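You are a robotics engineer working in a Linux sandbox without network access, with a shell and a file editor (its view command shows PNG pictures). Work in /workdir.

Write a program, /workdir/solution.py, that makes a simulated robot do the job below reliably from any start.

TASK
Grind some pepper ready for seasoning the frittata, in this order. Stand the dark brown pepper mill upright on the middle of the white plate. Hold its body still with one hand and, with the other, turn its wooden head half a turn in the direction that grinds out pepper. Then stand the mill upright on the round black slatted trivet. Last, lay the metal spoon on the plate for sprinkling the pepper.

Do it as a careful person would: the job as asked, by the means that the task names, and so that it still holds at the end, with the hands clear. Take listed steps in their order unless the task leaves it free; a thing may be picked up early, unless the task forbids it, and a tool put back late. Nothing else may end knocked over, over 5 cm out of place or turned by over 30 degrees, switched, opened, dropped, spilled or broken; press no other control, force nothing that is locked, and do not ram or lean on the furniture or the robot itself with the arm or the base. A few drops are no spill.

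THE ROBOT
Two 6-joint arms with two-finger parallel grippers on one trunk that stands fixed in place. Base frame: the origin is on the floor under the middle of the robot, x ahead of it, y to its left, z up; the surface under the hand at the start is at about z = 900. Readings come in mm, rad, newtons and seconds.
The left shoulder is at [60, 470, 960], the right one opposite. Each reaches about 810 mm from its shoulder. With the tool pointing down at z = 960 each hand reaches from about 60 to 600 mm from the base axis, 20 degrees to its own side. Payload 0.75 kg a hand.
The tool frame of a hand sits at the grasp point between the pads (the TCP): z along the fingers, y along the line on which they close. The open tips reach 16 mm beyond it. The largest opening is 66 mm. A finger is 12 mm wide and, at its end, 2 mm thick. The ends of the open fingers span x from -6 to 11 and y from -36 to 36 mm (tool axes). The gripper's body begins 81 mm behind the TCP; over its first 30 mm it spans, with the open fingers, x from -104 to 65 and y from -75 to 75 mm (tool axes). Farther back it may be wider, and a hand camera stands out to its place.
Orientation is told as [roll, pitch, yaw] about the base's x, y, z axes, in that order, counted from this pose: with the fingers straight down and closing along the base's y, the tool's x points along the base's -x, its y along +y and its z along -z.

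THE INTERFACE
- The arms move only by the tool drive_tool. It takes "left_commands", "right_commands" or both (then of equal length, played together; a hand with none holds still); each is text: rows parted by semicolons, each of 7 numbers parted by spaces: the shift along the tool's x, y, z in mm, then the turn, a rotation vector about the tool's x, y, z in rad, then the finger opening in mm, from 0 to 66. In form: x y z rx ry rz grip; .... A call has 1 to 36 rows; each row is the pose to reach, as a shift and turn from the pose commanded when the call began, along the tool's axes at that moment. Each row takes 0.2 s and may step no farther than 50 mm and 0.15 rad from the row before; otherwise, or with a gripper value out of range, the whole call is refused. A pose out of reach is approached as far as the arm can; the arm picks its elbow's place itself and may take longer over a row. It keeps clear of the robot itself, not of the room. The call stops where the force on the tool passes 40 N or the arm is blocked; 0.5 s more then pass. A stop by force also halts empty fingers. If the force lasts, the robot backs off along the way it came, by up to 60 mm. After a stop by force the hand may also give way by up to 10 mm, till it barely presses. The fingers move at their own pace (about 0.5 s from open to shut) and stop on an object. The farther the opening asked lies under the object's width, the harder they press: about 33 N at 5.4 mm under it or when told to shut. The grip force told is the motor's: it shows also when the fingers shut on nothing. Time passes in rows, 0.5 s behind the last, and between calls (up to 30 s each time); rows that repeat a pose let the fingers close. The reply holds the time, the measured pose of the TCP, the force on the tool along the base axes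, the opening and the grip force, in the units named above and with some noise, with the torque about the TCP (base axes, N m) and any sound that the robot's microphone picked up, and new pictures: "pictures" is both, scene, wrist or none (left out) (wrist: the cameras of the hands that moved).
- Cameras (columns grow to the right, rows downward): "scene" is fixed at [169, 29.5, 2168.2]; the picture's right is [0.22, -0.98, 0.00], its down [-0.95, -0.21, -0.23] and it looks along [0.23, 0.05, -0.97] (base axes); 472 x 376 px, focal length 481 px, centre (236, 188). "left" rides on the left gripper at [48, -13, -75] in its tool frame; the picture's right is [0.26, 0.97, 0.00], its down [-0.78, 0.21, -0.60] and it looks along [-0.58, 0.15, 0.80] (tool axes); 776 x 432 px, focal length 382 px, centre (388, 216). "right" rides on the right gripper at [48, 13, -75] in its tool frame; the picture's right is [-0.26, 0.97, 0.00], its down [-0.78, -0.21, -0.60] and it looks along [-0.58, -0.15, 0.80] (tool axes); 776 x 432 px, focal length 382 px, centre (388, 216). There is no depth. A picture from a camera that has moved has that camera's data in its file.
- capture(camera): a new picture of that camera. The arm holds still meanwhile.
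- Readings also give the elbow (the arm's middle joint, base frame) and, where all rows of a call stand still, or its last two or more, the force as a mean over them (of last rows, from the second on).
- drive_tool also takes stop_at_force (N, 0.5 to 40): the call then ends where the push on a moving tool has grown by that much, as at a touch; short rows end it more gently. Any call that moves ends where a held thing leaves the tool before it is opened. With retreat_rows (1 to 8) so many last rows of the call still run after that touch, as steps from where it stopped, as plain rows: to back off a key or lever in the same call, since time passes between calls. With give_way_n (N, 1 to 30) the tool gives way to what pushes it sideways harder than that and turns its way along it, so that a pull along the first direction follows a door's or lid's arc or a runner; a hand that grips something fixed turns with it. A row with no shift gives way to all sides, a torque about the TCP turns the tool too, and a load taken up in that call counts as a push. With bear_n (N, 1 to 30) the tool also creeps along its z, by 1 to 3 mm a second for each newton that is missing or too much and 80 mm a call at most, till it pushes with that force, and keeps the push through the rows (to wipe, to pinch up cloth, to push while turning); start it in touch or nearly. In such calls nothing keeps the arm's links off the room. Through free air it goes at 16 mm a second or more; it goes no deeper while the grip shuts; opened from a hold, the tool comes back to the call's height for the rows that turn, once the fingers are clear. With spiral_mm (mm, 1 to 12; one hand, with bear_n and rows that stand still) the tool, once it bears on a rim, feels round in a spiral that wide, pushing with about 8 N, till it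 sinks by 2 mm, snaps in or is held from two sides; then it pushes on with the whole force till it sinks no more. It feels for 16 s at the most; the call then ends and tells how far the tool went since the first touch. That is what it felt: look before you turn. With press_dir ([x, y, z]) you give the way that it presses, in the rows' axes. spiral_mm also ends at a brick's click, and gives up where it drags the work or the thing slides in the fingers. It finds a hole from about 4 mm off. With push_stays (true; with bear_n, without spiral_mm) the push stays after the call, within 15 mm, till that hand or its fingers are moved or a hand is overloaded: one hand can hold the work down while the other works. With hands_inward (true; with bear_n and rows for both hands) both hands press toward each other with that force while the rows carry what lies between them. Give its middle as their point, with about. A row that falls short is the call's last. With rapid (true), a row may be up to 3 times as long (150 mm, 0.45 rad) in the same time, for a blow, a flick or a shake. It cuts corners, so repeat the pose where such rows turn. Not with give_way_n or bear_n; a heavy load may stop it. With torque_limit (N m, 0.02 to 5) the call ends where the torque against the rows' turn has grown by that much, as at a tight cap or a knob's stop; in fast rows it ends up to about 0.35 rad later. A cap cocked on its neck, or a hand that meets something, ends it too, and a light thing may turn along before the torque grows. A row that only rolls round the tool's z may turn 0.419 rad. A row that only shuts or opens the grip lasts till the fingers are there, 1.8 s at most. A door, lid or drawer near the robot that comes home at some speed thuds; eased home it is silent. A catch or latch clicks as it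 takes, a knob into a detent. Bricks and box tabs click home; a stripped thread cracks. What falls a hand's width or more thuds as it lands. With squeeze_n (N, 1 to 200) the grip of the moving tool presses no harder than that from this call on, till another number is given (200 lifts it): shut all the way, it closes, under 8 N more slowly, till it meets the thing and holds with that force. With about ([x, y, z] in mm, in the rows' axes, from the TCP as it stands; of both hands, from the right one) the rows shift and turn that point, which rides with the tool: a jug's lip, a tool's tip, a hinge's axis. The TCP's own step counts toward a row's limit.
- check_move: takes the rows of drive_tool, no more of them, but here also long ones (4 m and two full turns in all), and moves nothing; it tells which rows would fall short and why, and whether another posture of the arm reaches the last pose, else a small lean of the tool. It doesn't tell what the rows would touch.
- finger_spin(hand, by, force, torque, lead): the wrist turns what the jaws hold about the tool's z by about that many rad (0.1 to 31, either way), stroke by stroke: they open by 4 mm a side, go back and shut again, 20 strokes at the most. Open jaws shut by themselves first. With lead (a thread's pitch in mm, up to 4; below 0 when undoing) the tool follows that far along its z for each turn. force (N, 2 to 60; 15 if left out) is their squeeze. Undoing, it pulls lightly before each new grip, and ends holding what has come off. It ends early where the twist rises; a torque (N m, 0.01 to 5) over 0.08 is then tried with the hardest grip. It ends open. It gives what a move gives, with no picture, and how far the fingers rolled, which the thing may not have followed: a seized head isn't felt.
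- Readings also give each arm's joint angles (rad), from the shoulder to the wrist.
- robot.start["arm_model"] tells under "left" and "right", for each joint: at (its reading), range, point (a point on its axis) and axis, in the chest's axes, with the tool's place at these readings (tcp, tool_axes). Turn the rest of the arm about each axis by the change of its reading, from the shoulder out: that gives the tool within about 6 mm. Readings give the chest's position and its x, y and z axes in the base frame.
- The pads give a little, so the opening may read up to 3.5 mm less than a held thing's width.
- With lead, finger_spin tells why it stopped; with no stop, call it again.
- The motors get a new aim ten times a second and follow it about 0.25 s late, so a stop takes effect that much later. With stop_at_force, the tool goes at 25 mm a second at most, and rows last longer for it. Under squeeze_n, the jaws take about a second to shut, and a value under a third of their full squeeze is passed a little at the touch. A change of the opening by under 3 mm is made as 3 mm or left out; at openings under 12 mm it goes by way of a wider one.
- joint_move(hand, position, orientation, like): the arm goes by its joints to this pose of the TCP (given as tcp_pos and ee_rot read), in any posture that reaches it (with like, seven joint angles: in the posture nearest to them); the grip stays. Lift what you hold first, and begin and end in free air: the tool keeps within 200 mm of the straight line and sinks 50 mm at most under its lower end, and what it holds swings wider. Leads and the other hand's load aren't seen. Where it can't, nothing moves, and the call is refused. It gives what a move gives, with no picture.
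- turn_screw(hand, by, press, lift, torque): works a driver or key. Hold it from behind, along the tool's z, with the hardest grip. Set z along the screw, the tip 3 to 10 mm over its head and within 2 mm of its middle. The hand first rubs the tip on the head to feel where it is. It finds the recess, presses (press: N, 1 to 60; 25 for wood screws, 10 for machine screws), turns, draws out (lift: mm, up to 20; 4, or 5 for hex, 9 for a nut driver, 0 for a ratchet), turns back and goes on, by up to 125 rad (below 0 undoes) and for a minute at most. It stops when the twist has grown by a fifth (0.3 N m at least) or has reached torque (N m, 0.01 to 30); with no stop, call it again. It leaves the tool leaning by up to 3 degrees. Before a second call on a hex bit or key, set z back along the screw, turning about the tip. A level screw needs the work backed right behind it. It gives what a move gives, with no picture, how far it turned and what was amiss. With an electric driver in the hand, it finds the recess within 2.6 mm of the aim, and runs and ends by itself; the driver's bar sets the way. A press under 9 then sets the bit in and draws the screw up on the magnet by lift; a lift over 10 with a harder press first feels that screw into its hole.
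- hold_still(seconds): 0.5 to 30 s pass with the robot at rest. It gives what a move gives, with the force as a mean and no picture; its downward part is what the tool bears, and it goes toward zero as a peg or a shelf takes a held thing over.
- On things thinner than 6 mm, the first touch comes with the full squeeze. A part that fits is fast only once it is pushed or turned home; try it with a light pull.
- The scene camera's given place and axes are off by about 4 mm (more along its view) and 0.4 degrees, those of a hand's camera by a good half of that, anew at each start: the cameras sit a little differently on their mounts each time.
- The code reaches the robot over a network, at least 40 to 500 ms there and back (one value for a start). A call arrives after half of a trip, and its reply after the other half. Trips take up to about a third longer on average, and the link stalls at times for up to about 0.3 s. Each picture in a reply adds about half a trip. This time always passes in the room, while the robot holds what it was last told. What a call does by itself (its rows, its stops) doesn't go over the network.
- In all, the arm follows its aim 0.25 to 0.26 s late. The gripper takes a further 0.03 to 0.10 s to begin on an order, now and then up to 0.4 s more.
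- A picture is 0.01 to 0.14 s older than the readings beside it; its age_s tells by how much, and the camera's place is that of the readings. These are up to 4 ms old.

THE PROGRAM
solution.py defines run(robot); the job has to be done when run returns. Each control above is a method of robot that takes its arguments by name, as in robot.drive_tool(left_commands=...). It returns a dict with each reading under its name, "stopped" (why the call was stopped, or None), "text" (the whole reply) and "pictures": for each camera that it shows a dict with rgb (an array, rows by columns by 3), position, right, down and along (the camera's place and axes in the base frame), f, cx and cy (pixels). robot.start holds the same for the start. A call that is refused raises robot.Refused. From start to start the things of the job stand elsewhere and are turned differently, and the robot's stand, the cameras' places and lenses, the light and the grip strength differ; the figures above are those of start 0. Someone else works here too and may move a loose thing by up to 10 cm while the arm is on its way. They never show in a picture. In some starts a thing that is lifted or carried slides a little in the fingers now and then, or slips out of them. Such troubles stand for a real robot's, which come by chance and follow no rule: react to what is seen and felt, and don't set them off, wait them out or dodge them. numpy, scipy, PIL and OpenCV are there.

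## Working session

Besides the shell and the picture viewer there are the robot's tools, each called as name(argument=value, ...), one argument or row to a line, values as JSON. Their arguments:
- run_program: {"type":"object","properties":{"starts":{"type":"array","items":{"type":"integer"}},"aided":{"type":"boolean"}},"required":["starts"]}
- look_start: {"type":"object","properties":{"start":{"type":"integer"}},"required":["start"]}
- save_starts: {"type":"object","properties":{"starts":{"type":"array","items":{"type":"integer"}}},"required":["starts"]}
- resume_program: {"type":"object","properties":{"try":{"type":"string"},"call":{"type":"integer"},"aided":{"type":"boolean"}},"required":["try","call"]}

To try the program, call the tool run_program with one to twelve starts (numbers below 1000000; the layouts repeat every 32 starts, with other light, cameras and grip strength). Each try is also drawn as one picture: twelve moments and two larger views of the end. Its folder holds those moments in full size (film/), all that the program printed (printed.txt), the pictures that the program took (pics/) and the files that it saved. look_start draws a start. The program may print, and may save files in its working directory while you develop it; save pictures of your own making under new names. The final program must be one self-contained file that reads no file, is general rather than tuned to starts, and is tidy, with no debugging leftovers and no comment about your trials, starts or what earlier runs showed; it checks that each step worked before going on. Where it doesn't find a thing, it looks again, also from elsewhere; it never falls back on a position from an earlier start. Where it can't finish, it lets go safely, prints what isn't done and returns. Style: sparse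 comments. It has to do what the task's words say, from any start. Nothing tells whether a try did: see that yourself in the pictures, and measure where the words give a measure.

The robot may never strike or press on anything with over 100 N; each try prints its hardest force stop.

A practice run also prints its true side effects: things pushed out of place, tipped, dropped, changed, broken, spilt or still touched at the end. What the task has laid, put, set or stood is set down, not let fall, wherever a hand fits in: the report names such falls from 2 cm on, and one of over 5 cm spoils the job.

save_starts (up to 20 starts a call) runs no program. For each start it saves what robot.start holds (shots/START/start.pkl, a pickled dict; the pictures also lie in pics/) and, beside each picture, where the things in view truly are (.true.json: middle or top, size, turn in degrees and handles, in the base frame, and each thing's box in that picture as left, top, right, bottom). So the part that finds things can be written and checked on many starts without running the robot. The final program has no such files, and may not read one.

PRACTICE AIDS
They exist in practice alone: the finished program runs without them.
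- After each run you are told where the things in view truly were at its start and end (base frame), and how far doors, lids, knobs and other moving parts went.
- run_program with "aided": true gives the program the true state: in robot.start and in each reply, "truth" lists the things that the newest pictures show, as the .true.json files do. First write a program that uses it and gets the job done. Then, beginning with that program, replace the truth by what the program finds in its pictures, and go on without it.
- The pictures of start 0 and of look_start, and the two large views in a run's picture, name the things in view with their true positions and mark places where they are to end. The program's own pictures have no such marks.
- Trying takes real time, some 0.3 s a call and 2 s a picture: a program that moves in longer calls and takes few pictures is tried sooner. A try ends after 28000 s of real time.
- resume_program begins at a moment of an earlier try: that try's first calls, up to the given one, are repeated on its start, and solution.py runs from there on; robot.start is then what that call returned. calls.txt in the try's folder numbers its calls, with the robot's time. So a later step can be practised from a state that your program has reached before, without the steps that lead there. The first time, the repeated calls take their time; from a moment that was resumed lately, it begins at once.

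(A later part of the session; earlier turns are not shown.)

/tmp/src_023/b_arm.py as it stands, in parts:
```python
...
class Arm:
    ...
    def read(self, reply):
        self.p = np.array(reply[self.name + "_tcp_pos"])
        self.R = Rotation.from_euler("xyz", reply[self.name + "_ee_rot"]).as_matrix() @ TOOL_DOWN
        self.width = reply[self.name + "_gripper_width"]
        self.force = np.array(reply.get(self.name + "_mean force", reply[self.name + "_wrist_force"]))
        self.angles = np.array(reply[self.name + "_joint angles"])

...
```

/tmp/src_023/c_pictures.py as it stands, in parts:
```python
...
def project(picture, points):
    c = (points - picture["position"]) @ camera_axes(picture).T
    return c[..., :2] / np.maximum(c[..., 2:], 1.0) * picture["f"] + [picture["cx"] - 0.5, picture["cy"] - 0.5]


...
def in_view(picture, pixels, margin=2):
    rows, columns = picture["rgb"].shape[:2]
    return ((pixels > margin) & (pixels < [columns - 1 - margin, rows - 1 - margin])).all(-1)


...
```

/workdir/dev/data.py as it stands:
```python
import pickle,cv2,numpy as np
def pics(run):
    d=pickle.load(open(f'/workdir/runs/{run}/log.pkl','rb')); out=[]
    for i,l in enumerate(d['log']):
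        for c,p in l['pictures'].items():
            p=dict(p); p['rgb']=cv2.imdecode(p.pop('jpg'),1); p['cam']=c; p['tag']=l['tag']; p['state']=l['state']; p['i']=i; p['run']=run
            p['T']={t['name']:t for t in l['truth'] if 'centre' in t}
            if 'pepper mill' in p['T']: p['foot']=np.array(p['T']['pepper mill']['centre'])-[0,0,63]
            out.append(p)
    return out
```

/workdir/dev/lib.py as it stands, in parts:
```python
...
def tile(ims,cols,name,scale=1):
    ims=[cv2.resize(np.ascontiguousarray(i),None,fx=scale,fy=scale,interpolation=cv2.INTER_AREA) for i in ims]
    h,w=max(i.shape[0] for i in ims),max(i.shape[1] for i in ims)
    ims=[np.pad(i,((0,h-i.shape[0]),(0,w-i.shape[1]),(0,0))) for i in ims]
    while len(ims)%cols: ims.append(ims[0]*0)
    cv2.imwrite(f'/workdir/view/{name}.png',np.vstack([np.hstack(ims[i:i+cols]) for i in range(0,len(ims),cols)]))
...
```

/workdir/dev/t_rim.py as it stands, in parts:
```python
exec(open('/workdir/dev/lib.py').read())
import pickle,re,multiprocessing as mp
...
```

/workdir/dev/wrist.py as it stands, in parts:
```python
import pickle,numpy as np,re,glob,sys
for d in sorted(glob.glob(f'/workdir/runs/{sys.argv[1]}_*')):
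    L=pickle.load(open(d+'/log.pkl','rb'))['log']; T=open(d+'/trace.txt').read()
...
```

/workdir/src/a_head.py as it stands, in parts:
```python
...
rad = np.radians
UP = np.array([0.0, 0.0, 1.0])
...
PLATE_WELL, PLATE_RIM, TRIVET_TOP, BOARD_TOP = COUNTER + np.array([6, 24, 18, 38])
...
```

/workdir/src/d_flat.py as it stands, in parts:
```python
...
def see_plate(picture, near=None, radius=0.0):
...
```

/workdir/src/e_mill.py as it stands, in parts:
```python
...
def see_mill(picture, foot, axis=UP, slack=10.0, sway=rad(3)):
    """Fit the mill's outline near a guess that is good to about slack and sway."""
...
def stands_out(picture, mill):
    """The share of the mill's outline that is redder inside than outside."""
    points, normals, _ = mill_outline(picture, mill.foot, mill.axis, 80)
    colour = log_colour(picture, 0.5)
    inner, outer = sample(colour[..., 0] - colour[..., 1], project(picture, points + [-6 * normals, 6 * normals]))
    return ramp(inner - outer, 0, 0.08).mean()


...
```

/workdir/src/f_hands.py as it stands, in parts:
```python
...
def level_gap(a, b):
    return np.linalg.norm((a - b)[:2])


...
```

run_program(
  starts=[200,201,202,203,204,205,206,207,208,209,210,211],
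)

```text
start 200: the program ran to its end; ended at 260 s after 157 calls; force stops 0; side effects: none; picture: runs/026_start200/film.png
truly, at the start (base frame, mm): pepper mill middle [592.0, -132.0, 1001.0], turned -90.0 degrees; dinner plate middle [385.0, -150.0, 912.0], turned -90.0 degrees; pepper mill head middle [592.0, -132.0, 1090.0], turned to 0.0 degrees (shut 0.0, open 360.0); trivet top [312.0, 154.0, 918.0], turned 97.0 degrees; spoon middle [403.0, -425.0, 909.0], turned -10.0 degrees; oven temperature dial middle [219.0, 330.0, 796.0], turned to 0.0 degrees (shut 0.0, open 260.0); trivet middle [312.0, 154.0, 909.0], turned 97.0 degrees; salt mill head middle [630.0, -710.0, 1052.0], turned to 0.0 degrees (shut 0.0, open 360.0); table fork middle [679.0, -348.0, 1028.0], turned 63.0 degrees; courgette slice middle [638.0, -253.0, 984.0], turned -23.0 degrees; courgette slice middle [664.0, -283.0, 984.0], turned 156.0 degrees; pepper mill nut middle [592.0, -132.0, 1122.0], turned to 0.0 degrees (shut 0.0, open 180.0); front middle burner cap middle [675.0, 550.0, 924.0], turned -90.0 degrees
truly, at the end (base frame, mm): pepper mill middle [305.0, 158.0, 981.0], turned -57.0 degrees; dinner plate middle [389.0, -155.0, 912.0], turned -89.0 degrees; pepper mill head middle [305.0, 158.0, 1070.0], turned to 183.2 degrees (shut 0.0, open 360.0); spoon middle [377.0, -168.0, 921.0], turned 47.0 degrees; pepper mill nut middle [305.0, 158.0, 1102.0], turned to 0.0 degrees (shut 0.0, open 180.0); trivet middle [312.0, 154.0, 909.0], turned 97.0 degrees; oven temperature dial middle [219.0, 330.0, 796.0], turned to 0.0 degrees (shut 0.0, open 260.0); salt mill head middle [630.0, -710.0, 1052.0], turned to 0.0 degrees (shut 0.0,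 open 360.0); table fork middle [679.0, -348.0, 1028.0], turned 63.0 degrees
truly, parts that move: pepper mill head turns from 0 (shut) to 360 (open) degrees: 0 at the start, 0 to 183.2 on the way, 183.2 at the end; oven temperature dial turns from 0 (shut) to 260 (open) degrees: 0 at the start, 0 to 0 on the way, 0 at the end; salt mill head turns from 0 (shut) to 360 (open) degrees: 0 at the start, 0 to 0 on the way, 0 at the end; pepper mill nut turns from 0 (shut) to 180 (open) degrees: 0 at the start, 0 to 0 on the way, 0 at the end; top drawer unit drawer slides from 0 (shut) to 475 (open) mm: 0 at the start, 0 to 0 on the way, 0 at the end; back left burner knob turns from 0 (shut) to 180 (open) degrees: 0 at the start, 0 to 0 on the way, 0 at the end; front left burner knob turns from 0 (shut) to 180 (open) degrees: 0 at the start, 0 to 0 on the way, 0 at the end; back middle burner knob turns from 0 (shut) to 180 (open) degrees: 0 at the start, 0 to 0 on the way, 0 at the end
Done.

start 201: the program ran to its end; ended at 249 s after 158 calls; force stops 0; side effects: none; picture: runs/026_start201/film.png
truly, at the start (base frame, mm): pepper mill middle [592.0, 168.0, 1001.0], turned -90.0 degrees; dinner plate middle [385.0, 150.0, 912.0], turned -90.0 degrees; pepper mill head middle [592.0, 168.0, 1090.0], turned to 0.0 degrees (shut 0.0, open 360.0); trivet top [303.0, 401.0, 918.0], turned 5.0 degrees; spoon middle [417.0, -182.0, 909.0], turned 149.0 degrees; trivet middle [303.0, 401.0, 909.0], turned 5.0 degrees; salt mill nut middle [630.0, -410.0, 1084.0], turned to 0.0 degrees (shut 0.0, open 180.0); salt mill head middle [630.0, -410.0, 1052.0], turned to 0.0 degrees (shut 0.0, open 360.0); back left burner knob middle [598.0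, 408.0, 917.0], turned to 0.0 degrees (shut 0.0, open 180.0); salt mill middle [630.0, -410.0, 963.0], turned -90.0 degrees; oven temperature dial middle [219.0, 630.0, 796.0], turned to 0.0 degrees (shut 0.0, open 260.0); pepper mill nut middle [592.0, 168.0, 1122.0], turned to 0.0 degrees (shut 0.0, open 180.0); front left burner knob middle [658.0, 408.0, 917.0], turned to 0.0 degrees (shut 0.0, open 180.0)
truly, at the end (base frame, mm): pepper mill middle [302.0, 398.0, 981.0], turned -77.0 degrees; dinner plate middle [385.0, 150.0, 912.0], turned -90.0 degrees; pepper mill head middle [302.0, 398.0, 1070.0], turned to 185.6 degrees (shut 0.0, open 360.0); spoon middle [368.0, 136.0, 922.0], turned -118.0 degrees; pepper mill nut middle [302.0, 398.0, 1102.0], turned to 0.0 degrees (shut 0.0, open 180.0); trivet middle [303.0, 401.0, 909.0], turned 5.0 degrees; salt mill nut middle [630.0, -410.0, 1084.0], turned to 0.0 degrees (shut 0.0, open 180.0); salt mill head middle [630.0, -410.0, 1052.0], turned to 0.0 degrees (shut 0.0, open 360.0); salt mill middle [630.0, -410.0, 963.0], turned -90.0 degrees; back left burner knob middle [598.0, 408.0, 917.0], turned to 0.0 degrees (shut 0.0, open 180.0); oven temperature dial middle [219.0, 630.0, 796.0], turned to 0.0 degrees (shut 0.0, open 260.0)
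truly, parts that move: pepper mill head turns from 0 (shut) to 360 (open) degrees: 0 at the start, 0 to 185.6 on the way, 185.6 at the end; salt mill nut turns from 0 (shut) to 180 (open) degrees: 0 at the start, 0 to 0 on the way, 0 at the end; salt mill head turns from 0 (shut) to 360 (open) degrees: 0 at the start, 0 to 0 on the way, 0 at the end; back left burner knob turns from 0 (shut) to 180 (open) degrees: 0 at the start, 0 to 0 on the way, 0 at the end; oven temperature dial turns from 0 (shut) to 260 (open) degrees: 0 at the start, 0 to 0 on the way, 0 at the end; pepper mill nut turns from 0 (shut) to 180 (open) degrees: 0 at the start, 0 to 0 on the way, 0 at the end; front left burner knob turns from 0 (shut) to 180 (open) degrees: 0 at the start, 0 to 0 on the way, 0 at the end; top drawer unit drawer slides from 0 (shut) to 475 (open) mm: 0 at the start, 0 to 0 on the way, 0 at the end
Done.

start 202: the program ran to its end; ended at 247 s after 164 calls; force stops 0; side effects: none; picture: runs/026_start202/film.png
truly, at the start (base frame, mm): pepper mill middle [592.0, 68.0, 1001.0], turned -90.0 degrees; dinner plate middle [385.0, 50.0, 912.0], turned -90.0 degrees; pepper mill head middle [592.0, 68.0, 1090.0], turned to 0.0 degrees (shut 0.0, open 360.0); trivet top [341.0, 319.0, 918.0], turned 0.0 degrees; spoon middle [374.0, -217.0, 909.0], turned -136.0 degrees; trivet middle [341.0, 319.0, 909.0], turned 0.0 degrees; salt mill head middle [630.0, -510.0, 1052.0], turned to 0.0 degrees (shut 0.0, open 360.0); oven temperature dial middle [219.0, 530.0, 796.0], turned to 0.0 degrees (shut 0.0, open 260.0); salt mill middle [630.0, -510.0, 963.0], turned -90.0 degrees; back left burner knob middle [598.0, 308.0, 917.0], turned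 to 0.0 degrees (shut 0.0, open 180.0)
truly, at the end (base frame, mm): pepper mill middle [340.0, 316.0, 981.0], turned -83.0 degrees; dinner plate middle [388.0, 49.0, 912.0], turned -90.0 degrees; pepper mill head middle [340.0, 316.0, 1070.0], turned to 185.8 degrees (shut 0.0, open 360.0); trivet top [341.0, 319.0, 918.0], turned 0.0 degrees; spoon middle [373.0, 46.0, 921.0], turned -136.0 degrees; pepper mill nut middle [340.0, 316.0, 1102.0], turned to 0.0 degrees (shut 0.0, open 180.0); trivet middle [341.0, 319.0, 909.0], turned 0.0 degrees; salt mill nut middle [630.0, -510.0, 1084.0], turned to 0.0 degrees (shut 0.0, open 180.0); salt mill head middle [630.0, -510.0, 1052.0], turned to 0.0 degrees (shut 0.0, open 360.0); oven temperature dial middle [219.0, 530.0, 796.0], turned to 0.0 degrees (shut 0.0, open 260.0); salt mill middle [630.0, -510.0, 963.0], turned -90.0 degrees; back left burner knob middle [598.0, 308.0, 917.0], turned to 0.0 degrees (shut 0.0, open 180.0)
truly, parts that move: pepper mill head turns from 0 (shut) to 360 (open) degrees: 0 at the start, 0 to 185.8 on the way, 185.8 at the end; salt mill head turns from 0 (shut) to 360 (open) degrees: 0 at the start, 0 to 0 on the way, 0 at the end; oven temperature dial turns from 0 (shut) to 260 (open) degrees: 0 at the start, 0 to 0 on the way, 0 at the end; back left burner knob turns from 0 (shut) to 180 (open) degrees: 0 at the start, 0 to 0 on the way, 0 at the end; pepper mill nut turns from 0 (shut) to 180 (open) degrees: 0 at the start, 0 to 0 on the way, 0 at the end; front left burner knob turns from 0 (shut) to 180 (open) degrees: 0 at the start, 0 to 0 on the way, 0 at the end; top drawer unit drawer slides from 0 (shut) to 475 (open) mm: 0 at the start, 0 to 0 on the way, 0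 at the end; salt mill nut turns from 0 (shut) to 180 (open) degrees: 0 at the start, 0 to 0 on the way, 0 at the end
Setback: the spoon is not where it was.
Done.

start 203: the program ran to its end; ended at 251 s after 162 calls; force stops 0; side effects: none; picture: runs/026_start203/film.png
truly, at the start (base frame, mm): pepper mill middle [592.0, 68.0, 1001.0], turned -90.0 degrees; dinner plate middle [334.0, 48.0, 912.0], turned -4.0 degrees; pepper mill head middle [592.0, 68.0, 1090.0], turned to 0.0 degrees (shut 0.0, open 360.0); trivet top [447.0, 356.0, 918.0], turned 160.0 degrees; spoon middle [317.0, -258.0, 909.0], turned 20.0 degrees; trivet middle [447.0, 356.0, 909.0], turned 160.0 degrees; salt mill head middle [630.0, -510.0, 1052.0], turned to 0.0 degrees (shut 0.0, open 360.0); oven temperature dial middle [219.0, 530.0, 796.0], turned to 0.0 degrees (shut 0.0, open 260.0); salt mill middle [630.0, -510.0, 963.0], turned -90.0 degrees; back left burner knob middle [598.0, 308.0, 917.0], turned to 0.0 degrees (shut 0.0, open 180.0)
truly, at the end (base frame, mm): pepper mill middle [450.0, 360.0, 981.0], turned -68.0 degrees; dinner plate middle [334.0, 48.0, 912.0], turned -4.0 degrees; pepper mill head middle [450.0, 360.0, 1070.0], turned to 183.6 degrees (shut 0.0, open 360.0); trivet top [447.0, 356.0, 918.0], turned 160.0 degrees; spoon middle [311.0, 32.0, 922.0], turned 77.0 degrees; pepper mill nut middle [450.0, 360.0, 1102.0], turned to 0.0 degrees (shut 0.0, open 180.0); trivet middle [447.0, 356.0, 909.0], turned 160.0 degrees; salt mill nut middle [630.0, -510.0, 1084.0], turned to 0.0 degrees (shut 0.0, open 180.0); salt mill head middle [630.0, -510.0, 1052.0], turned to 0.0 degrees (shut 0.0, open 360.0); oven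 temperature dial middle [219.0, 530.0, 796.0], turned to 0.0 degrees (shut 0.0, open 260.0); salt mill middle [630.0, -510.0, 963.0], turned -90.0 degrees; back left burner knob middle [598.0, 308.0, 917.0], turned to 0.0 degrees (shut 0.0, open 180.0)
truly, parts that move: pepper mill head turns from 0 (shut) to 360 (open) degrees: 0 at the start, 0 to 183.6 on the way, 183.6 at the end; salt mill head turns from 0 (shut) to 360 (open) degrees: 0 at the start, 0 to 0 on the way, 0 at the end; oven temperature dial turns from 0 (shut) to 260 (open) degrees: 0 at the start, 0 to 0 on the way, 0 at the end; back left burner knob turns from 0 (shut) to 180 (open) degrees: 0 at the start, 0 to 0 on the way, 0 at the end; pepper mill nut turns from 0 (shut) to 180 (open) degrees: 0 at the start, 0 to 0 on the way, 0 at the end; front left burner knob turns from 0 (shut) to 180 (open) degrees: 0 at the start, 0 to 0 on the way, 0 at the end; top drawer unit drawer slides from 0 (shut) to 475 (open) mm: 0 at the start, 0 to 0 on the way, 0 at the end; back middle burner knob turns from 0 (shut) to 180 (open) degrees: 0 at the start, 0 to 0 on the way, 0 at the end
Done.

start 204: the program ran to its end; ended at 250 s after 159 calls; force stops 0; side effects: none; picture: runs/026_start204/film.png
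truly, at the start (base frame, mm): pepper mill middle [592.0, 68.0, 1001.0], turned -90.0 degrees; dinner plate middle [385.0, 50.0, 912.0], turned -90.0 degrees; pepper mill head middle [592.0, 68.0, 1090.0], turned to 0.0 degrees (shut 0.0, open 360.0); trivet top [450.0, 316.0, 918.0], turned -7.0 degrees; spoon middle [414.0, -207.0, 909.0], turned -49.0 degrees; trivet middle [450.0, 316.0, 909.0], turned -7.0 degrees; salt mill nut middle [630.0, -510.0, 1084.0], turned to 0.0 degrees (shut 0.0, open 180.0); salt mill head middle [630.0, -510.0, 1052.0], turned to 0.0 degrees (shut 0.0, open 360.0); oven temperature dial middle [219.0, 530.0, 796.0], turned to 0.0 degrees (shut 0.0, open 260.0); salt mill middle [630.0, -510.0, 963.0], turned -90.0 degrees; back left burner knob middle [598.0, 308.0, 917.0], turned to 0.0 degrees (shut 0.0, open 180.0)
truly, at the end (base frame, mm): pepper mill middle [447.0, 320.0, 981.0], turned -77.0 degrees; dinner plate middle [385.0, 50.0, 912.0], turned -90.0 degrees; pepper mill head middle [447.0, 320.0, 1070.0], turned to 181.9 degrees (shut 0.0, open 360.0); trivet top [450.0, 316.0, 918.0], turned -7.0 degrees; spoon middle [376.0, 47.0, 921.0], turned 56.0 degrees; pepper mill nut middle [447.0, 320.0, 1102.0], turned to 0.0 degrees (shut 0.0, open 180.0); trivet middle [450.0, 316.0, 909.0], turned -7.0 degrees; salt mill nut middle [630.0, -510.0, 1084.0], turned to 0.0 degrees (shut 0.0, open 180.0); salt mill head middle [630.0, -510.0, 1052.0], turned to 0.0 degrees (shut 0.0, open 360.0); oven temperature dial middle [219.0, 530.0, 796.0], turned to 0.0 degrees (shut 0.0, open 260.0); salt mill middle [630.0, -510.0, 963.0], turned -90.0 degrees; back left burner knob middle [598.0, 308.0, 917.0], turned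 to 0.0 degrees (shut 0.0, open 180.0)
truly, parts that move: pepper mill head turns from 0 (shut) to 360 (open) degrees: 0 at the start, 0 to 181.9 on the way, 181.9 at the end; salt mill nut turns from 0 (shut) to 180 (open) degrees: 0 at the start, 0 to 0 on the way, 0 at the end; salt mill head turns from 0 (shut) to 360 (open) degrees: 0 at the start, 0 to 0 on the way, 0 at the end; oven temperature dial turns from 0 (shut) to 260 (open) degrees: 0 at the start, 0 to 0 on the way, 0 at the end; back left burner knob turns from 0 (shut) to 180 (open) degrees: 0 at the start, 0 to 0 on the way, 0 at the end; pepper mill nut turns from 0 (shut) to 180 (open) degrees: 0 at the start, 0 to 0 on the way, 0 at the end; front left burner knob turns from 0 (shut) to 180 (open) degrees: 0 at the start, 0 to 0 on the way, 0 at the end; top drawer unit drawer slides from 0 (shut) to 475 (open) mm: 0 at the start, 0 to 0 on the way, 0 at the end
Done.

start 205: the program ran to its end; ended at 290 s after 157 calls; force stops 0; side effects: none; picture: runs/026_start205/film.png
truly, at the start (base frame, mm): pepper mill middle [592.0, 68.0, 1001.0], turned -90.0 degrees; dinner plate middle [385.0, 50.0, 912.0], turned -90.0 degrees; pepper mill head middle [592.0, 68.0, 1090.0], turned to 0.0 degrees (shut 0.0, open 360.0); trivet top [390.0, 360.0, 918.0], turned 158.0 degrees; spoon middle [424.0, -243.0, 909.0], turned -176.0 degrees; trivet middle [390.0, 360.0, 909.0], turned 158.0 degrees; salt mill nut middle [630.0, -510.0, 1084.0], turned to 0.0 degrees (shut 0.0, open 180.0); salt mill head middle [630.0, -510.0, 1052.0], turned to 0.0 degrees (shut 0.0, open 360.0); oven temperature dial middle [219.0, 530.0, 796.0], turned to 0.0 degrees (shut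 0.0, open 260.0); salt mill middle [630.0, -510.0, 963.0], turned -90.0 degrees; back left burner knob middle [598.0, 308.0, 917.0], turned to 0.0 degrees (shut 0.0, open 180.0)
truly, at the end (base frame, mm): pepper mill middle [392.0, 358.0, 981.0], turned -74.0 degrees; dinner plate middle [386.0, 49.0, 912.0], turned -90.0 degrees; pepper mill head middle [392.0, 358.0, 1070.0], turned to 182.3 degrees (shut 0.0, open 360.0); trivet top [390.0, 360.0, 918.0], turned 158.0 degrees; spoon middle [380.0, 51.0, 922.0], turned -133.0 degrees; pepper mill nut middle [392.0, 358.0, 1102.0], turned to 0.0 degrees (shut 0.0, open 180.0); trivet middle [390.0, 360.0, 909.0], turned 158.0 degrees; salt mill nut middle [630.0, -510.0, 1084.0], turned to 0.0 degrees (shut 0.0, open 180.0); salt mill head middle [630.0, -510.0, 1052.0], turned to 0.0 degrees (shut 0.0, open 360.0); oven temperature dial middle [219.0, 530.0, 796.0], turned to 0.0 degrees (shut 0.0, open 260.0); salt mill middle [630.0, -510.0, 963.0], turned -90.0 degrees; back left burner knob middle [598.0, 308.0, 917.0], turned to 0.0 degrees (shut 0.0, open 180.0)
truly, parts that move: pepper mill head turns from 0 (shut) to 360 (open) degrees: 0 at the start, -0.1 to 182.3 on the way, 182.3 at the end; salt mill nut turns from 0 (shut) to 180 (open) degrees: 0 at the start, 0 to 0 on the way, 0 at the end; salt mill head turns from 0 (shut) to 360 (open) degrees: 0 at the start, 0 to 0 on the way, 0 at the end; oven temperature dial turns from 0 (shut) to 260 (open) degrees: 0 at the start, 0 to 0 on the way, 0 at the end; back left burner knob turns from 0 (shut) to 180 (open) degrees: 0 at the start, 0 to 0 on the way, 0 at the end; front left burner knob turns from 0 (shut) to 180 (open) degrees: 0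 at the start, 0 to 0 on the way, 0 at the end; top drawer unit drawer slides from 0 (shut) to 475 (open) mm: 0 at the start, 0 to 0 on the way, 0 at the end; back middle burner knob turns from 0 (shut) to 180 (open) degrees: 0 at the start, 0 to 0 on the way, 0 at the end
Done.

start 206: the program ran to its end; ended at 296 s after 159 calls; force stops 0; side effects: none; picture: runs/026_start206/film.png
truly, at the start (base frame, mm): pepper mill middle [592.0, -132.0, 1001.0], turned -90.0 degrees; dinner plate middle [385.0, -150.0, 912.0], turned -90.0 degrees; pepper mill head middle [592.0, -132.0, 1090.0], turned to 0.0 degrees (shut 0.0, open 360.0); trivet top [438.0, 176.0, 918.0], turned 103.0 degrees; spoon middle [309.0, -380.0, 909.0], turned 47.0 degrees; oven temperature dial middle [219.0, 330.0, 796.0], turned to 0.0 degrees (shut 0.0, open 260.0); trivet middle [438.0, 176.0, 909.0], turned 103.0 degrees; salt mill head middle [630.0, -710.0, 1052.0], turned to 0.0 degrees (shut 0.0, open 360.0); table fork middle [679.0, -348.0, 1028.0], turned 63.0 degrees; courgette slice middle [638.0, -253.0, 984.0], turned -23.0 degrees; courgette slice middle [664.0, -283.0, 984.0], turned 156.0 degrees; pepper mill nut middle [592.0, -132.0, 1122.0], turned to 0.0 degrees (shut 0.0, open 180.0); front middle burner cap middle [675.0, 550.0, 924.0], turned -90.0 degrees
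truly, at the end (base frame, mm): pepper mill middle [435.0, 176.0, 981.0], turned -50.0 degrees; dinner plate middle [380.0, -146.0, 912.0], turned -91.0 degrees; pepper mill head middle [435.0, 176.0, 1070.0], turned to 186.7 degrees (shut 0.0, open 360.0); trivet top [438.0, 176.0, 918.0], turned 103.0 degrees; spoon middle [372.0, -154.0, 921.0], turned 46.0 degrees; pepper mill nut middle [435.0, 176.0, 1102.0], turned to 0.0 degrees (shut 0.0, open 180.0); salt mill nut middle [630.0, -710.0, 1084.0], turned to 0.0 degrees (shut 0.0, open 180.0); oven temperature dial middle [219.0, 330.0, 796.0], turned to 0.0 degrees (shut 0.0, open 260.0); trivet middle [438.0, 176.0, 909.0], turned 103.0 degrees; salt mill head middle [630.0, -710.0, 1052.0], turned to 0.0 degrees (shut 0.0, open 360.0); table fork middle [679.0, -348.0, 1028.0], turned 63.0 degrees
truly, parts that move: pepper mill head turns from 0 (shut) to 360 (open) degrees: 0 at the start, 0 to 186.7 on the way, 186.7 at the end; oven temperature dial turns from 0 (shut) to 260 (open) degrees: 0 at the start, 0 to 0 on the way, 0 at the end; salt mill head turns from 0 (shut) to 360 (open) degrees: 0 at the start, 0 to 0 on the way, 0 at the end; pepper mill nut turns from 0 (shut) to 180 (open) degrees: 0 at the start, 0 to 0 on the way, 0 at the end; top drawer unit drawer slides from 0 (shut) to 475 (open) mm: 0 at the start, 0 to 0 on the way, 0 at the end; back left burner knob turns from 0 (shut) to 180 (open) degrees: 0 at the start, 0 to 0 on the way, 0 at the end; front left burner knob turns from 0 (shut) to 180 (open) degrees: 0 at the start, 0 to 0 on the way, 0 at the end; back middle burner knob turns from 0 (shut) to 180 (open) degrees: 0 at the start, 0 to 0 on the way, 0 at the end
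Done.

start 207: the program ran to its end; ended at 274 s after 156 calls; force stops 0; side effects: none; picture: runs/026_start207/film.png
truly, at the start (base frame, mm): pepper mill middle [592.0, 68.0, 1001.0], turned -90.0 degrees; dinner plate middle [385.0, 50.0, 912.0], turned -90.0 degrees; pepper mill head middle [592.0, 68.0, 1090.0], turned to 0.0 degrees (shut 0.0, open 360.0); trivet top [347.0, 335.0, 918.0], turned 161.0 degrees; spoon middle [364.0, -176.0, 909.0], turned 20.0 degrees; trivet middle [347.0, 335.0, 909.0], turned 161.0 degrees; salt mill head middle [630.0, -510.0, 1052.0], turned to 0.0 degrees (shut 0.0, open 360.0); oven temperature dial middle [219.0, 530.0, 796.0], turned to 0.0 degrees (shut 0.0, open 260.0); salt mill middle [630.0, -510.0, 963.0], turned -90.0 degrees; back left burner knob middle [598.0, 308.0, 917.0], turned to 0.0 degrees (shut 0.0, open 180.0)
truly, at the end (base frame, mm): pepper mill middle [347.0, 338.0, 981.0], turned -78.0 degrees; dinner plate middle [385.0, 50.0, 912.0], turned -90.0 degrees; pepper mill head middle [347.0, 338.0, 1070.0], turned to 183.6 degrees (shut 0.0, open 360.0); trivet top [347.0, 335.0, 918.0], turned 160.0 degrees; spoon middle [376.0, 31.0, 921.0], turned 64.0 degrees; pepper mill nut middle [347.0, 338.0, 1102.0], turned to 0.0 degrees (shut 0.0, open 180.0); trivet middle [347.0, 335.0, 909.0], turned 160.0 degrees; salt mill nut middle [630.0, -510.0, 1084.0], turned to 0.0 degrees (shut 0.0, open 180.0); salt mill head middle [630.0, -510.0, 1052.0], turned to 0.0 degrees (shut 0.0, open 360.0); oven temperature dial middle [219.0, 530.0, 796.0], turned to 0.0 degrees (shut 0.0, open 260.0); salt mill middle [630.0, -510.0, 963.0], turned -90.0 degrees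; back left burner knob middle [598.0, 308.0, 917.0], turned to 0.0 degrees (shut 0.0, open 180.0)
truly, parts that move: pepper mill head turns from 0 (shut) to 360 (open) degrees: 0 at the start, -0.1 to 183.7 on the way, 183.6 at the end; salt mill head turns from 0 (shut) to 360 (open) degrees: 0 at the start, 0 to 0 on the way, 0 at the end; oven temperature dial turns from 0 (shut) to 260 (open) degrees: 0 at the start, 0 to 0 on the way, 0 at the end; back left burner knob turns from 0 (shut) to 180 (open) degrees: 0 at the start, 0 to 0 on the way, 0 at the end; pepper mill nut turns from 0 (shut) to 180 (open) degrees: 0 at the start, 0 to 0 on the way, 0 at the end; front left burner knob turns from 0 (shut) to 180 (open) degrees: 0 at the start, 0 to 0 on the way, 0 at the end; top drawer unit drawer slides from 0 (shut) to 475 (open) mm: 0 at the start, 0 to 0 on the way, 0 at the end; back middle burner knob turns from 0 (shut) to 180 (open) degrees: 0 at the start, 0 to 0 on the way, 0 at the end
Done.

start 208: the program ran to its end; ended at 246 s after 168 calls; force stops 0; side effects: none; picture: runs/026_start208/film.png
truly, at the start (base frame, mm): pepper mill middle [592.0, 168.0, 1001.0], turned -90.0 degrees; dinner plate middle [385.0, 150.0, 912.0], turned -90.0 degrees; pepper mill head middle [592.0, 168.0, 1090.0], turned to 0.0 degrees (shut 0.0, open 360.0); trivet top [384.0, 519.0, 918.0], turned -175.0 degrees; spoon middle [369.0, -114.0, 909.0], turned -174.0 degrees; trivet middle [384.0, 519.0, 909.0], turned -175.0 degrees; salt mill nut middle [630.0, -410.0, 1084.0], turned to 0.0 degrees (shut 0.0, open 180.0); salt mill head middle [630.0, -410.0, 1052.0], turned to 0.0 degrees (shut 0.0, open 360.0); back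 left burner knob middle [598.0, 408.0, 917.0], turned to 0.0 degrees (shut 0.0, open 180.0); salt mill middle [630.0, -410.0, 963.0], turned -90.0 degrees; oven temperature dial middle [219.0, 630.0, 796.0], turned to 0.0 degrees (shut 0.0, open 260.0); pepper mill nut middle [592.0, 168.0, 1122.0], turned to 0.0 degrees (shut 0.0, open 180.0); front left burner knob middle [658.0, 408.0, 917.0], turned to 0.0 degrees (shut 0.0, open 180.0)
truly, at the end (base frame, mm): pepper mill middle [387.0, 518.0, 981.0], turned -53.0 degrees; dinner plate middle [386.0, 151.0, 912.0], turned -90.0 degrees; pepper mill head middle [387.0, 518.0, 1070.0], turned to 184.4 degrees (shut 0.0, open 360.0); trivet top [384.0, 519.0, 918.0], turned -175.0 degrees; spoon middle [385.0, 136.0, 920.0], turned -113.0 degrees; pepper mill nut middle [387.0, 518.0, 1102.0], turned to 0.0 degrees (shut 0.0, open 180.0); trivet middle [384.0, 519.0, 909.0], turned -175.0 degrees; salt mill nut middle [630.0, -410.0, 1084.0], turned to 0.0 degrees (shut 0.0, open 180.0); salt mill head middle [630.0, -410.0, 1052.0], turned to 0.0 degrees (shut 0.0, open 360.0); back left burner knob middle [598.0, 408.0, 917.0], turned to 0.0 degrees (shut 0.0, open 180.0); salt mill middle [630.0, -410.0, 963.0], turned -90.0 degrees; oven temperature dial middle [219.0, 630.0, 796.0], turned to 0.0 degrees (shut 0.0, open 260.0)
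truly, parts that move: pepper mill head turns from 0 (shut) to 360 (open) degrees: 0 at the start, 0 to 184.5 on the way, 184.4 at the end; salt mill nut turns from 0 (shut) to 180 (open) degrees: 0 at the start, 0 to 0 on the way, 0 at the end; salt mill head turns from 0 (shut) to 360 (open) degrees: 0 at the start, 0 to 0 on the way, 0 at the end; back left burner knob turns from 0 (shut) to 180 (open) degrees: 0 at the start, 0 to 0 on the way, 0 at the end; oven temperature dial turns from 0 (shut) to 260 (open) degrees: 0 at the start, 0 to 0 on the way, 0 at the end; pepper mill nut turns from 0 (shut) to 180 (open) degrees: 0 at the start, 0 to 0 on the way, 0 at the end; front left burner knob turns from 0 (shut) to 180 (open) degrees: 0 at the start, 0 to 0 on the way, 0 at the end; top drawer unit drawer slides from 0 (shut) to 475 (open) mm: 0 at the start, 0 to 0 on the way, 0 at the end
Done.

start 209: the program ran to its end; ended at 237 s after 162 calls; force stops 0; side effects: none; picture: runs/026_start209/film.png
truly, at the start (base frame, mm): pepper mill middle [592.0, 168.0, 1001.0], turned -90.0 degrees; dinner plate middle [385.0, 150.0, 912.0], turned -90.0 degrees; pepper mill head middle [592.0, 168.0, 1090.0], turned to 0.0 degrees (shut 0.0, open 360.0); trivet top [447.0, 395.0, 918.0], turned -92.0 degrees; spoon middle [338.0, -160.0, 909.0], turned 44.0 degrees; trivet middle [447.0, 395.0, 909.0], turned -92.0 degrees; salt mill head middle [630.0, -410.0, 1052.0], turned to 0.0 degrees (shut 0.0, open 360.0); back left burner knob middle [598.0, 408.0, 917.0], turned to 0.0 degrees (shut 0.0, open 180.0); salt mill middle [630.0, -410.0, 963.0], turned -90.0 degrees; oven temperature dial middle [219.0, 630.0, 796.0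], turned to 0.0 degrees (shut 0.0, open 260.0); front left burner knob middle [658.0, 408.0, 917.0], turned to 0.0 degrees (shut 0.0, open 180.0)
truly, at the end (base frame, mm): pepper mill middle [453.0, 391.0, 981.0], turned -73.0 degrees; dinner plate middle [385.0, 150.0, 912.0], turned -90.0 degrees; pepper mill head middle [453.0, 391.0, 1070.0], turned to 185.8 degrees (shut 0.0, open 360.0); trivet top [447.0, 395.0, 918.0], turned -92.0 degrees; spoon middle [373.0, 131.0, 922.0], turned 60.0 degrees; pepper mill nut middle [453.0, 391.0, 1102.0], turned to 0.0 degrees (shut 0.0, open 180.0); trivet middle [447.0, 395.0, 909.0], turned -92.0 degrees; salt mill nut middle [630.0, -410.0, 1084.0], turned to 0.0 degrees (shut 0.0, open 180.0); salt mill head middle [630.0, -410.0, 1052.0], turned to 0.0 degrees (shut 0.0, open 360.0); back left burner knob middle [598.0, 408.0, 917.0], turned to 0.0 degrees (shut 0.0, open 180.0); salt mill middle [630.0, -410.0, 963.0], turned -90.0 degrees; oven temperature dial middle [219.0, 630.0, 796.0], turned to 0.0 degrees (shut 0.0, open 260.0)
truly, parts that move: pepper mill head turns from 0 (shut) to 360 (open) degrees: 0 at the start, 0 to 185.8 on the way, 185.8 at the end; salt mill head turns from 0 (shut) to 360 (open) degrees: 0 at the start, 0 to 0 on the way, 0 at the end; back left burner knob turns from 0 (shut) to 180 (open) degrees: 0 at the start, 0 to 0 on the way, 0 at the end; oven temperature dial turns from 0 (shut) to 260 (open) degrees: 0 at the start, 0 to 0 on the way, 0 at the end; front left burner knob turns from 0 (shut) to 180 (open) degrees: 0 at the start, 0 to 0 on the way, 0 at the end; top drawer unit drawer slides from 0 (shut) to 475 (open) mm: 0 at the start, 0 to 0 on the way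, 0 at the end; back middle burner knob turns from 0 (shut) to 180 (open) degrees: 0 at the start, 0 to 0 on the way, 0 at the end; pepper mill nut turns from 0 (shut) to 180 (open) degrees: 0 at the start, 0 to 0 on the way, 0 at the end
Done.

start 210: the program ran to its end; ended at 326 s after 177 calls; force stops 0; side effects: none; picture: runs/026_start210/film.png
truly, at the start (base frame, mm): pepper mill middle [592.0, 168.0, 1001.0], turned -90.0 degrees; dinner plate middle [366.0, 132.0, 912.0], turned -94.0 degrees; pepper mill head middle [592.0, 168.0, 1090.0], turned to 0.0 degrees (shut 0.0, open 360.0); trivet top [319.0, 438.0, 918.0], turned -83.0 degrees; spoon middle [366.0, -132.0, 909.0], turned 71.0 degrees; trivet middle [319.0, 438.0, 909.0], turned -83.0 degrees; salt mill nut middle [630.0, -410.0, 1084.0], turned to 0.0 degrees (shut 0.0, open 180.0); salt mill head middle [630.0, -410.0, 1052.0], turned to 0.0 degrees (shut 0.0, open 360.0); back left burner knob middle [598.0, 408.0, 917.0], turned to 0.0 degrees (shut 0.0, open 180.0); salt mill middle [630.0, -410.0, 963.0], turned -90.0 degrees; oven temperature dial middle [219.0, 630.0, 796.0], turned to 0.0 degrees (shut 0.0, open 260.0); pepper mill nut middle [592.0, 168.0, 1122.0], turned to 0.0 degrees (shut 0.0, open 180.0); front left burner knob middle [658.0, 408.0, 917.0], turned to 0.0 degrees (shut 0.0, open 180.0)
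truly, at the end (base frame, mm): pepper mill middle [316.0, 435.0, 981.0], turned -63.0 degrees; dinner plate middle [367.0, 132.0, 912.0], turned -94.0 degrees; pepper mill head middle [316.0, 435.0, 1070.0], turned to 185.8 degrees (shut 0.0, open 360.0); spoon middle [365.0, 126.0, 920.0], turned 64.0 degrees; pepper mill nut middle [316.0, 435.0, 1102.0], turned to 0.0 degrees (shut 0.0, open 180.0); trivet middle [319.0, 438.0, 909.0], turned -83.0 degrees; salt mill nut middle [630.0, -410.0, 1084.0], turned to 0.0 degrees (shut 0.0, open 180.0); salt mill head middle [630.0, -410.0, 1052.0], turned to 0.0 degrees (shut 0.0, open 360.0); back left burner knob middle [598.0, 408.0, 917.0], turned to 0.0 degrees (shut 0.0, open 180.0); salt mill middle [630.0, -410.0, 963.0], turned -90.0 degrees; oven temperature dial middle [219.0, 630.0, 796.0], turned to 0.0 degrees (shut 0.0, open 260.0)
truly, parts that move: pepper mill head turns from 0 (shut) to 360 (open) degrees: 0 at the start, 0 to 185.8 on the way, 185.8 at the end; salt mill nut turns from 0 (shut) to 180 (open) degrees: 0 at the start, 0 to 0 on the way, 0 at the end; salt mill head turns from 0 (shut) to 360 (open) degrees: 0 at the start, 0 to 0 on the way, 0 at the end; back left burner knob turns from 0 (shut) to 180 (open) degrees: 0 at the start, 0 to 0 on the way, 0 at the end; oven temperature dial turns from 0 (shut) to 260 (open) degrees: 0 at the start, 0 to 0 on the way, 0 at the end; pepper mill nut turns from 0 (shut) to 180 (open) degrees: 0 at the start, 0 to 0 on the way, 0 at the end; front left burner knob turns from 0 (shut) to 180 (open) degrees: 0 at the start, 0 to 0 on the way, 0 at the end; top drawer unit drawer slides from 0 (shut) to 475 (open) mm: 0 at the start, 0 to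 0 on the way, 0 at the end
Done.

start 211: the program ran to its end; ended at 266 s after 167 calls; force stops 0; side effects: none; picture: runs/026_start211/film.png
truly, at the start (base frame, mm): pepper mill middle [592.0, -132.0, 1001.0], turned -90.0 degrees; dinner plate middle [385.0, -150.0, 912.0], turned -90.0 degrees; pepper mill head middle [592.0, -132.0, 1090.0], turned to 0.0 degrees (shut 0.0, open 360.0); trivet top [363.0, 224.0, 918.0], turned -174.0 degrees; spoon middle [386.0, -437.0, 909.0], turned 46.0 degrees; trivet middle [363.0, 224.0, 909.0], turned -174.0 degrees; oven temperature dial middle [219.0, 330.0, 796.0], turned to 0.0 degrees (shut 0.0, open 260.0); oven mode dial middle [219.0, 670.0, 796.0], turned to 0.0 degrees (shut 0.0, open 270.0); salt mill head middle [630.0, -710.0, 1052.0], turned to 0.0 degrees (shut 0.0, open 360.0); table fork middle [679.0, -348.0, 1028.0], turned 63.0 degrees; courgette slice middle [664.0, -283.0, 984.0], turned 156.0 degrees; front middle burner cap middle [675.0, 550.0, 924.0], turned -90.0 degrees
truly, at the end (base frame, mm): pepper mill middle [362.0, 220.0, 981.0], turned -56.0 degrees; dinner plate middle [389.0, -155.0, 912.0], turned -88.0 degrees; pepper mill head middle [362.0, 220.0, 1070.0], turned to 185.6 degrees (shut 0.0, open 360.0); trivet top [363.0, 224.0, 918.0], turned -175.0 degrees; spoon middle [382.0, -181.0, 922.0], turned 43.0 degrees; pepper mill nut middle [362.0, 220.0, 1102.0], turned to 0.0 degrees (shut 0.0, open 180.0); trivet middle [363.0, 224.0, 909.0], turned -175.0 degrees; oven temperature dial middle [219.0, 330.0, 796.0], turned to 0.0 degrees (shut 0.0, open 260.0); salt mill head middle [630.0, -710.0, 1052.0], turned to 0.0 degrees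 (shut 0.0, open 360.0); table fork middle [679.0, -348.0, 1028.0], turned 63.0 degrees; oven mode dial middle [219.0, 670.0, 796.0], turned to 0.0 degrees (shut 0.0, open 270.0)
truly, parts that move: pepper mill head turns from 0 (shut) to 360 (open) degrees: 0 at the start, 0 to 185.6 on the way, 185.6 at the end; oven temperature dial turns from 0 (shut) to 260 (open) degrees: 0 at the start, 0 to 0 on the way, 0 at the end; oven mode dial turns from 0 (shut) to 270 (open) degrees: 0 at the start, 0 to 0 on the way, 0 at the end; salt mill head turns from 0 (shut) to 360 (open) degrees: 0 at the start, 0 to 0 on the way, 0 at the end; pepper mill nut turns from 0 (shut) to 180 (open) degrees: 0 at the start, 0 to 0 on the way, 0 at the end; top drawer unit drawer slides from 0 (shut) to 475 (open) mm: 0 at the start, 0 to 0 on the way, 0 at the end; back left burner knob turns from 0 (shut) to 180 (open) degrees: 0 at the start, 0 to 0 on the way, 0 at the end; front left burner knob turns from 0 (shut) to 180 (open) degrees: 0 at the start, 0 to 0 on the way, 0 at the end
Done.
```

```bash
cd /workdir && ls runs/026_start200 runs/026_start200/pics | head -80 | paste -sd' '; head -c 600 runs/026_start200/pics/*scene.json | head -30; cat dev/scn.py | head -30
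```

```text
runs/026_start200: calls.txt film film.png pics printed.txt solution.py  runs/026_start200/pics: 000_left.json 000_left.png 000_right.json 000_right.png 000_scene.json 000_scene.png 003_scene.json 003_scene.png 006_right.json 006_right.png 008_right.json 008_right.png 011_right.json 011_right.png 014_right.json 014_right.png 018_right.json 018_right.png 021_right.json 021_right.png 022_scene.json 022_scene.png 038_right.json 038_right.png 039_scene.json 039_scene.png 041_right.json 041_right.png 044_left.json 044_left.png 046_left.json 046_left.png 049_left.json 049_left.png 051_left.json 051_left.png 055_right.json 055_right.png 059_right.json 059_right.png 061_right.json 061_right.png 072_right.json 072_right.png 082_right.json 082_right.png 101_scene.json 101_scene.png 103_right.json 103_right.png 106_right.json 106_right.png 108_right.json 108_right.png 110_right.json 110_right.png 113_right.json 113_right.png 117_right.json 117_right.png 120_right.json 120_right.png 121_scene.json 121_scene.png 136_right.json 136_right.png 137_scene.json 137_scene.png 143_scene.json 143_scene.png 145_right.json
==> runs/026_start200/pics/000_scene.json <==
{"position": [356.0, 86.8, 2189.0], "right": [-0.9957, -0.0925, 0.0], "down": [-0.0918, 0.9876, -0.1271], "along": [0.0118, -0.1265, -0.9919], "f": 501.4, "cx": 236.0, "cy": 188.0, "age_s": 0.069}
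==> runs/026_start200/pics/003_scene.json <==
{"position": [356.0, 86.8, 2189.0], "right": [-0.9957, -0.0925, 0.0], "down": [-0.0918, 0.9876, -0.1271], "along": [0.0118, -0.1265, -0.9919], "f": 501.4, "cx": 236.0, "cy": 188.0, "age_s": 0.096}
==> runs/026_start200/pics/022_scene.json <==
{"position": [356.0, 86.8, 2189.0], "right": [-0.9957, -0.0925, 0.0], "down": [-0.0918, 0.9876, -0.1271], "along": [0.0118, -0.1265, -0.9919], "f": 501.4, "cx": 236.0, "cy": 188.0, "age_s": 0.064}
==> runs/026_start200/pics/039_scene.json <==
{"position": [356.0, 86.8, 2189.0], "right": [-0.9957, -0.0925, 0.0], "down": [-0.0918, 0.9876, -0.1271], "along": [0.0118, -0.1265, -0.9919], "f": 501.4, "cx": 236.0, "cy": 188.0, "age_s": 0.06}
==> runs/026_start200/pics/101_scene.json <==
{"position": [356.0, 86.8, 2189.0], "right": [-0.9957, -0.0925, 0.0], "down": [-0.0918, 0.9876, -0.1271], "along": [0.0118, -0.1265, -0.9919], "f": 501.4, "cx": 236.0, "cy": 188.0, "age_s": 0.091}
==> runs/026_start200/pics/121_scene.json <==
{"position": [356.0, 86.8, 2189.0], "right": [-0.9957, -0.0925, 0.0], "down": [-0.0918, 0.9876, -0.1271], "along": [0.0118, -0.1265, -0.9919], "f": 501.4, "cx": 236.0, "cy": 188.0, "age_s": 0.047}
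==> runs/026_start200/pics/137_scene.json <==
{"position": [356.0, 86.8, 2189.0], "right": [-0.9957, -0.0925, 0.0], "down": [-0.0918, 0.9876, -0.1271], "along": [0.0118, -0.1265, -0.9919], "f": 501.4, "cx": 236.0, "cy": 188.0, "age_s": 0.043}
==> runs/026_start200/pics/143_scene.json <==
{"position": [356.0, 86.8, 2189.0], "right": [-0.9957, -0.0925, 0.0], "down": [-0.0918, 0.9876, -0.1271], "along": [0.0118, -0.1265, -0.9919], "f": 501.4, "cx": 236.0, "cy": 188.0, "age_s": 0.047}
==> runs/026_start200/pics/164_scene.json <==
{"position": [356.0, 86.8, 2189.0], "right": [-0.9957, -0.0925, 0.0], "down": [-0.0918, 0.9876, -0.1271], "along": [0.0118, -0.1265, -0.9919], "f": 501.4, "cx": 236.0, "cy": 188.0, "age_s": 0.064}
==> runs/026_start200/pics/186_scene.json <==
{"position": [356.0, 86.8, 2189.0], "right": [-0.9957, -0.0925, 0.0], "down": [-0.0918, 0.9876, -0.1271], "along": [0.0118, -0.1265, -0.9919], "f": 501.4, "cx": 236.0, "cy": 188.0, "age_s": 0.097}
==> runs/026_start200/pics/187_scene.json <==
{"position": [356.0, 86.8, 2189.0], "right": [-0.9957, -0.0925, 0.0], "down": [-0.0918, 0.9876, -0.1271], "along": [0.0118, -0.1265, -0.9919], "f": 501.4, "cx": 236.0, "cy": 188.0, "age_s": 0.101}import pickle,json,numpy as np,cv2
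def scene(s):
    st=pickle.load(open(f'/workdir/shots/{s}/start.pkl','rb'))
    p={k:(np.array(v) if isinstance(v,list) else v) for k,v in st['pictures']['scene'].items()}
    p['T']={t['name']:t for t in json.load(open(f'/workdir/shots/{s}/pics/000_scene.true.json'))['things'] if 'centre' in t}
    return p
```

View /workdir/runs/026_start211/film.png

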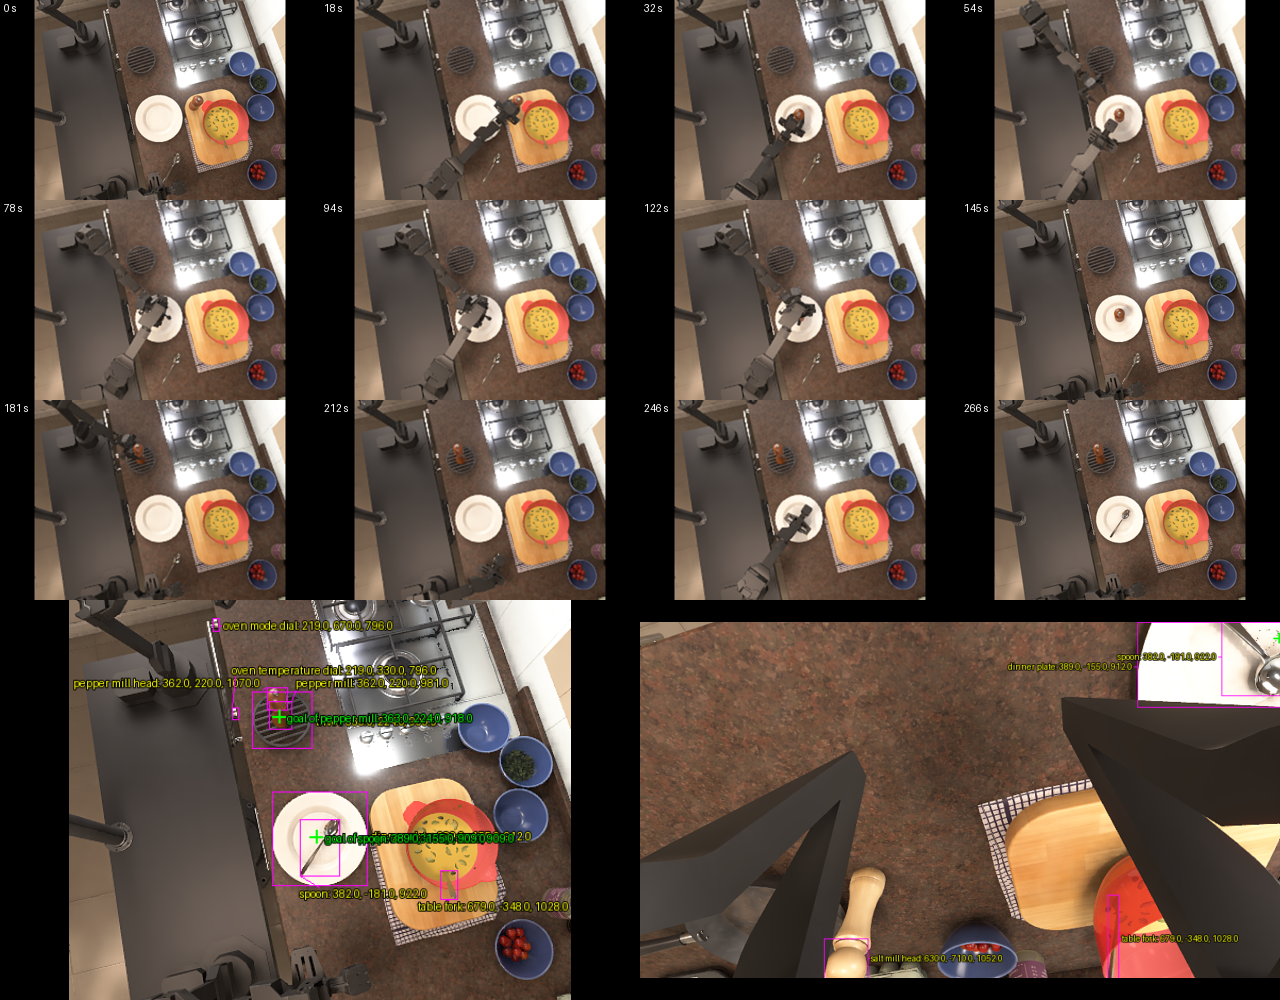

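```bash
cd /workdir && cat > dev/t_mid.py <<'E'
exec(open('/workdir/dev/lib.py').read())
import json,os,multiprocessing as mp
def load(f):
    p={k:(np.array(v) if isinstance(v,list) else v) for k,v in json.load(open(f[:-4]+'.json')).items()}; p['rgb']=cv2.imread(f)[...,::-1].copy(); return p
def one(d):
    F=sorted(glob.glob(d+'/pics/*.png')); out=[]; last=None
    for f in F:
        if 'scene' not in f: continue
        p=load(f); pl=see_plate(p)
        if pl.score<.35: continue
        m=see_mill(p,np.r_[pl.place[:2],PLATE_WELL],UP,np.array([12,12,3]),rad(.5))
        if m.score*stands_out(p,m)>.45: out.append(f'{os.path.basename(f)[:3]}:{level_gap(m.foot,pl.place):.0f}mm'); last=f
        plate=pl.place
    hold=[f for f in F if 'scene' not in f and int(os.path.basename(f)[:3])<int(os.path.basename(last)[:3])][-1]
    best=None
    for f in F:
        if 'scene' in f or f<last: continue
        p=load(f); c=project(p,np.r_[plate[:2],PLATE_WELL]); dist=np.linalg.norm(p['position']-plate)
        if (plate-p['position'])@p['along']>50 and in_view(p,c,45):
            x,y=c.astype(int); im=p['rgb'][y-45:y+45,x-45:x+45]; w=(im.min(-1)>150).mean()
            if w>.85 and (best is None or dist<best[0]): best=dist,im
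    h=cv2.resize(cv2.imread(hold),None,fx=.5,fy=.5,interpolation=cv2.INTER_AREA)
    if best: h[-126:,:126]=cv2.resize(best[1][...,::-1],(126,126))
    cv2.putText(h,d[-3:],(5,20),0,.6,(0,255,0),2)
    return d[14:],out,h
R=mp.Pool(2).map(one,sorted(glob.glob(f'/workdir/runs/{sys.argv[1]}_*')))
for r in R: print(r[0],r[1])
tile([r[2] for r in R],4,'mid')
E
python3 dev/t_mid.py 026
```

```text
026_start200 ['022:11mm', '039:2mm', '101:3mm']
026_start201 ['024:19mm', '041:5mm', '109:7mm']
026_start202 ['023:15mm', '040:4mm', '101:4mm']
026_start203 ['024:6mm', '041:2mm', '104:3mm']
026_start204 ['024:14mm', '041:6mm', '102:8mm']
026_start205 ['024:17mm', '041:4mm', '108:6mm']
026_start206 ['024:24mm', '042:5mm', '105:8mm']
026_start207 ['024:10mm', '041:4mm', '108:5mm']
026_start208 ['021:19mm', '036:7mm', '104:11mm']
026_start209 ['023:23mm', '040:3mm', '108:4mm']
026_start210 ['022:17mm', '034:21mm', '052:10mm', '068:3mm', '131:4mm']
026_start211 ['024:7mm', '041:6mm', '112:7mm']
```

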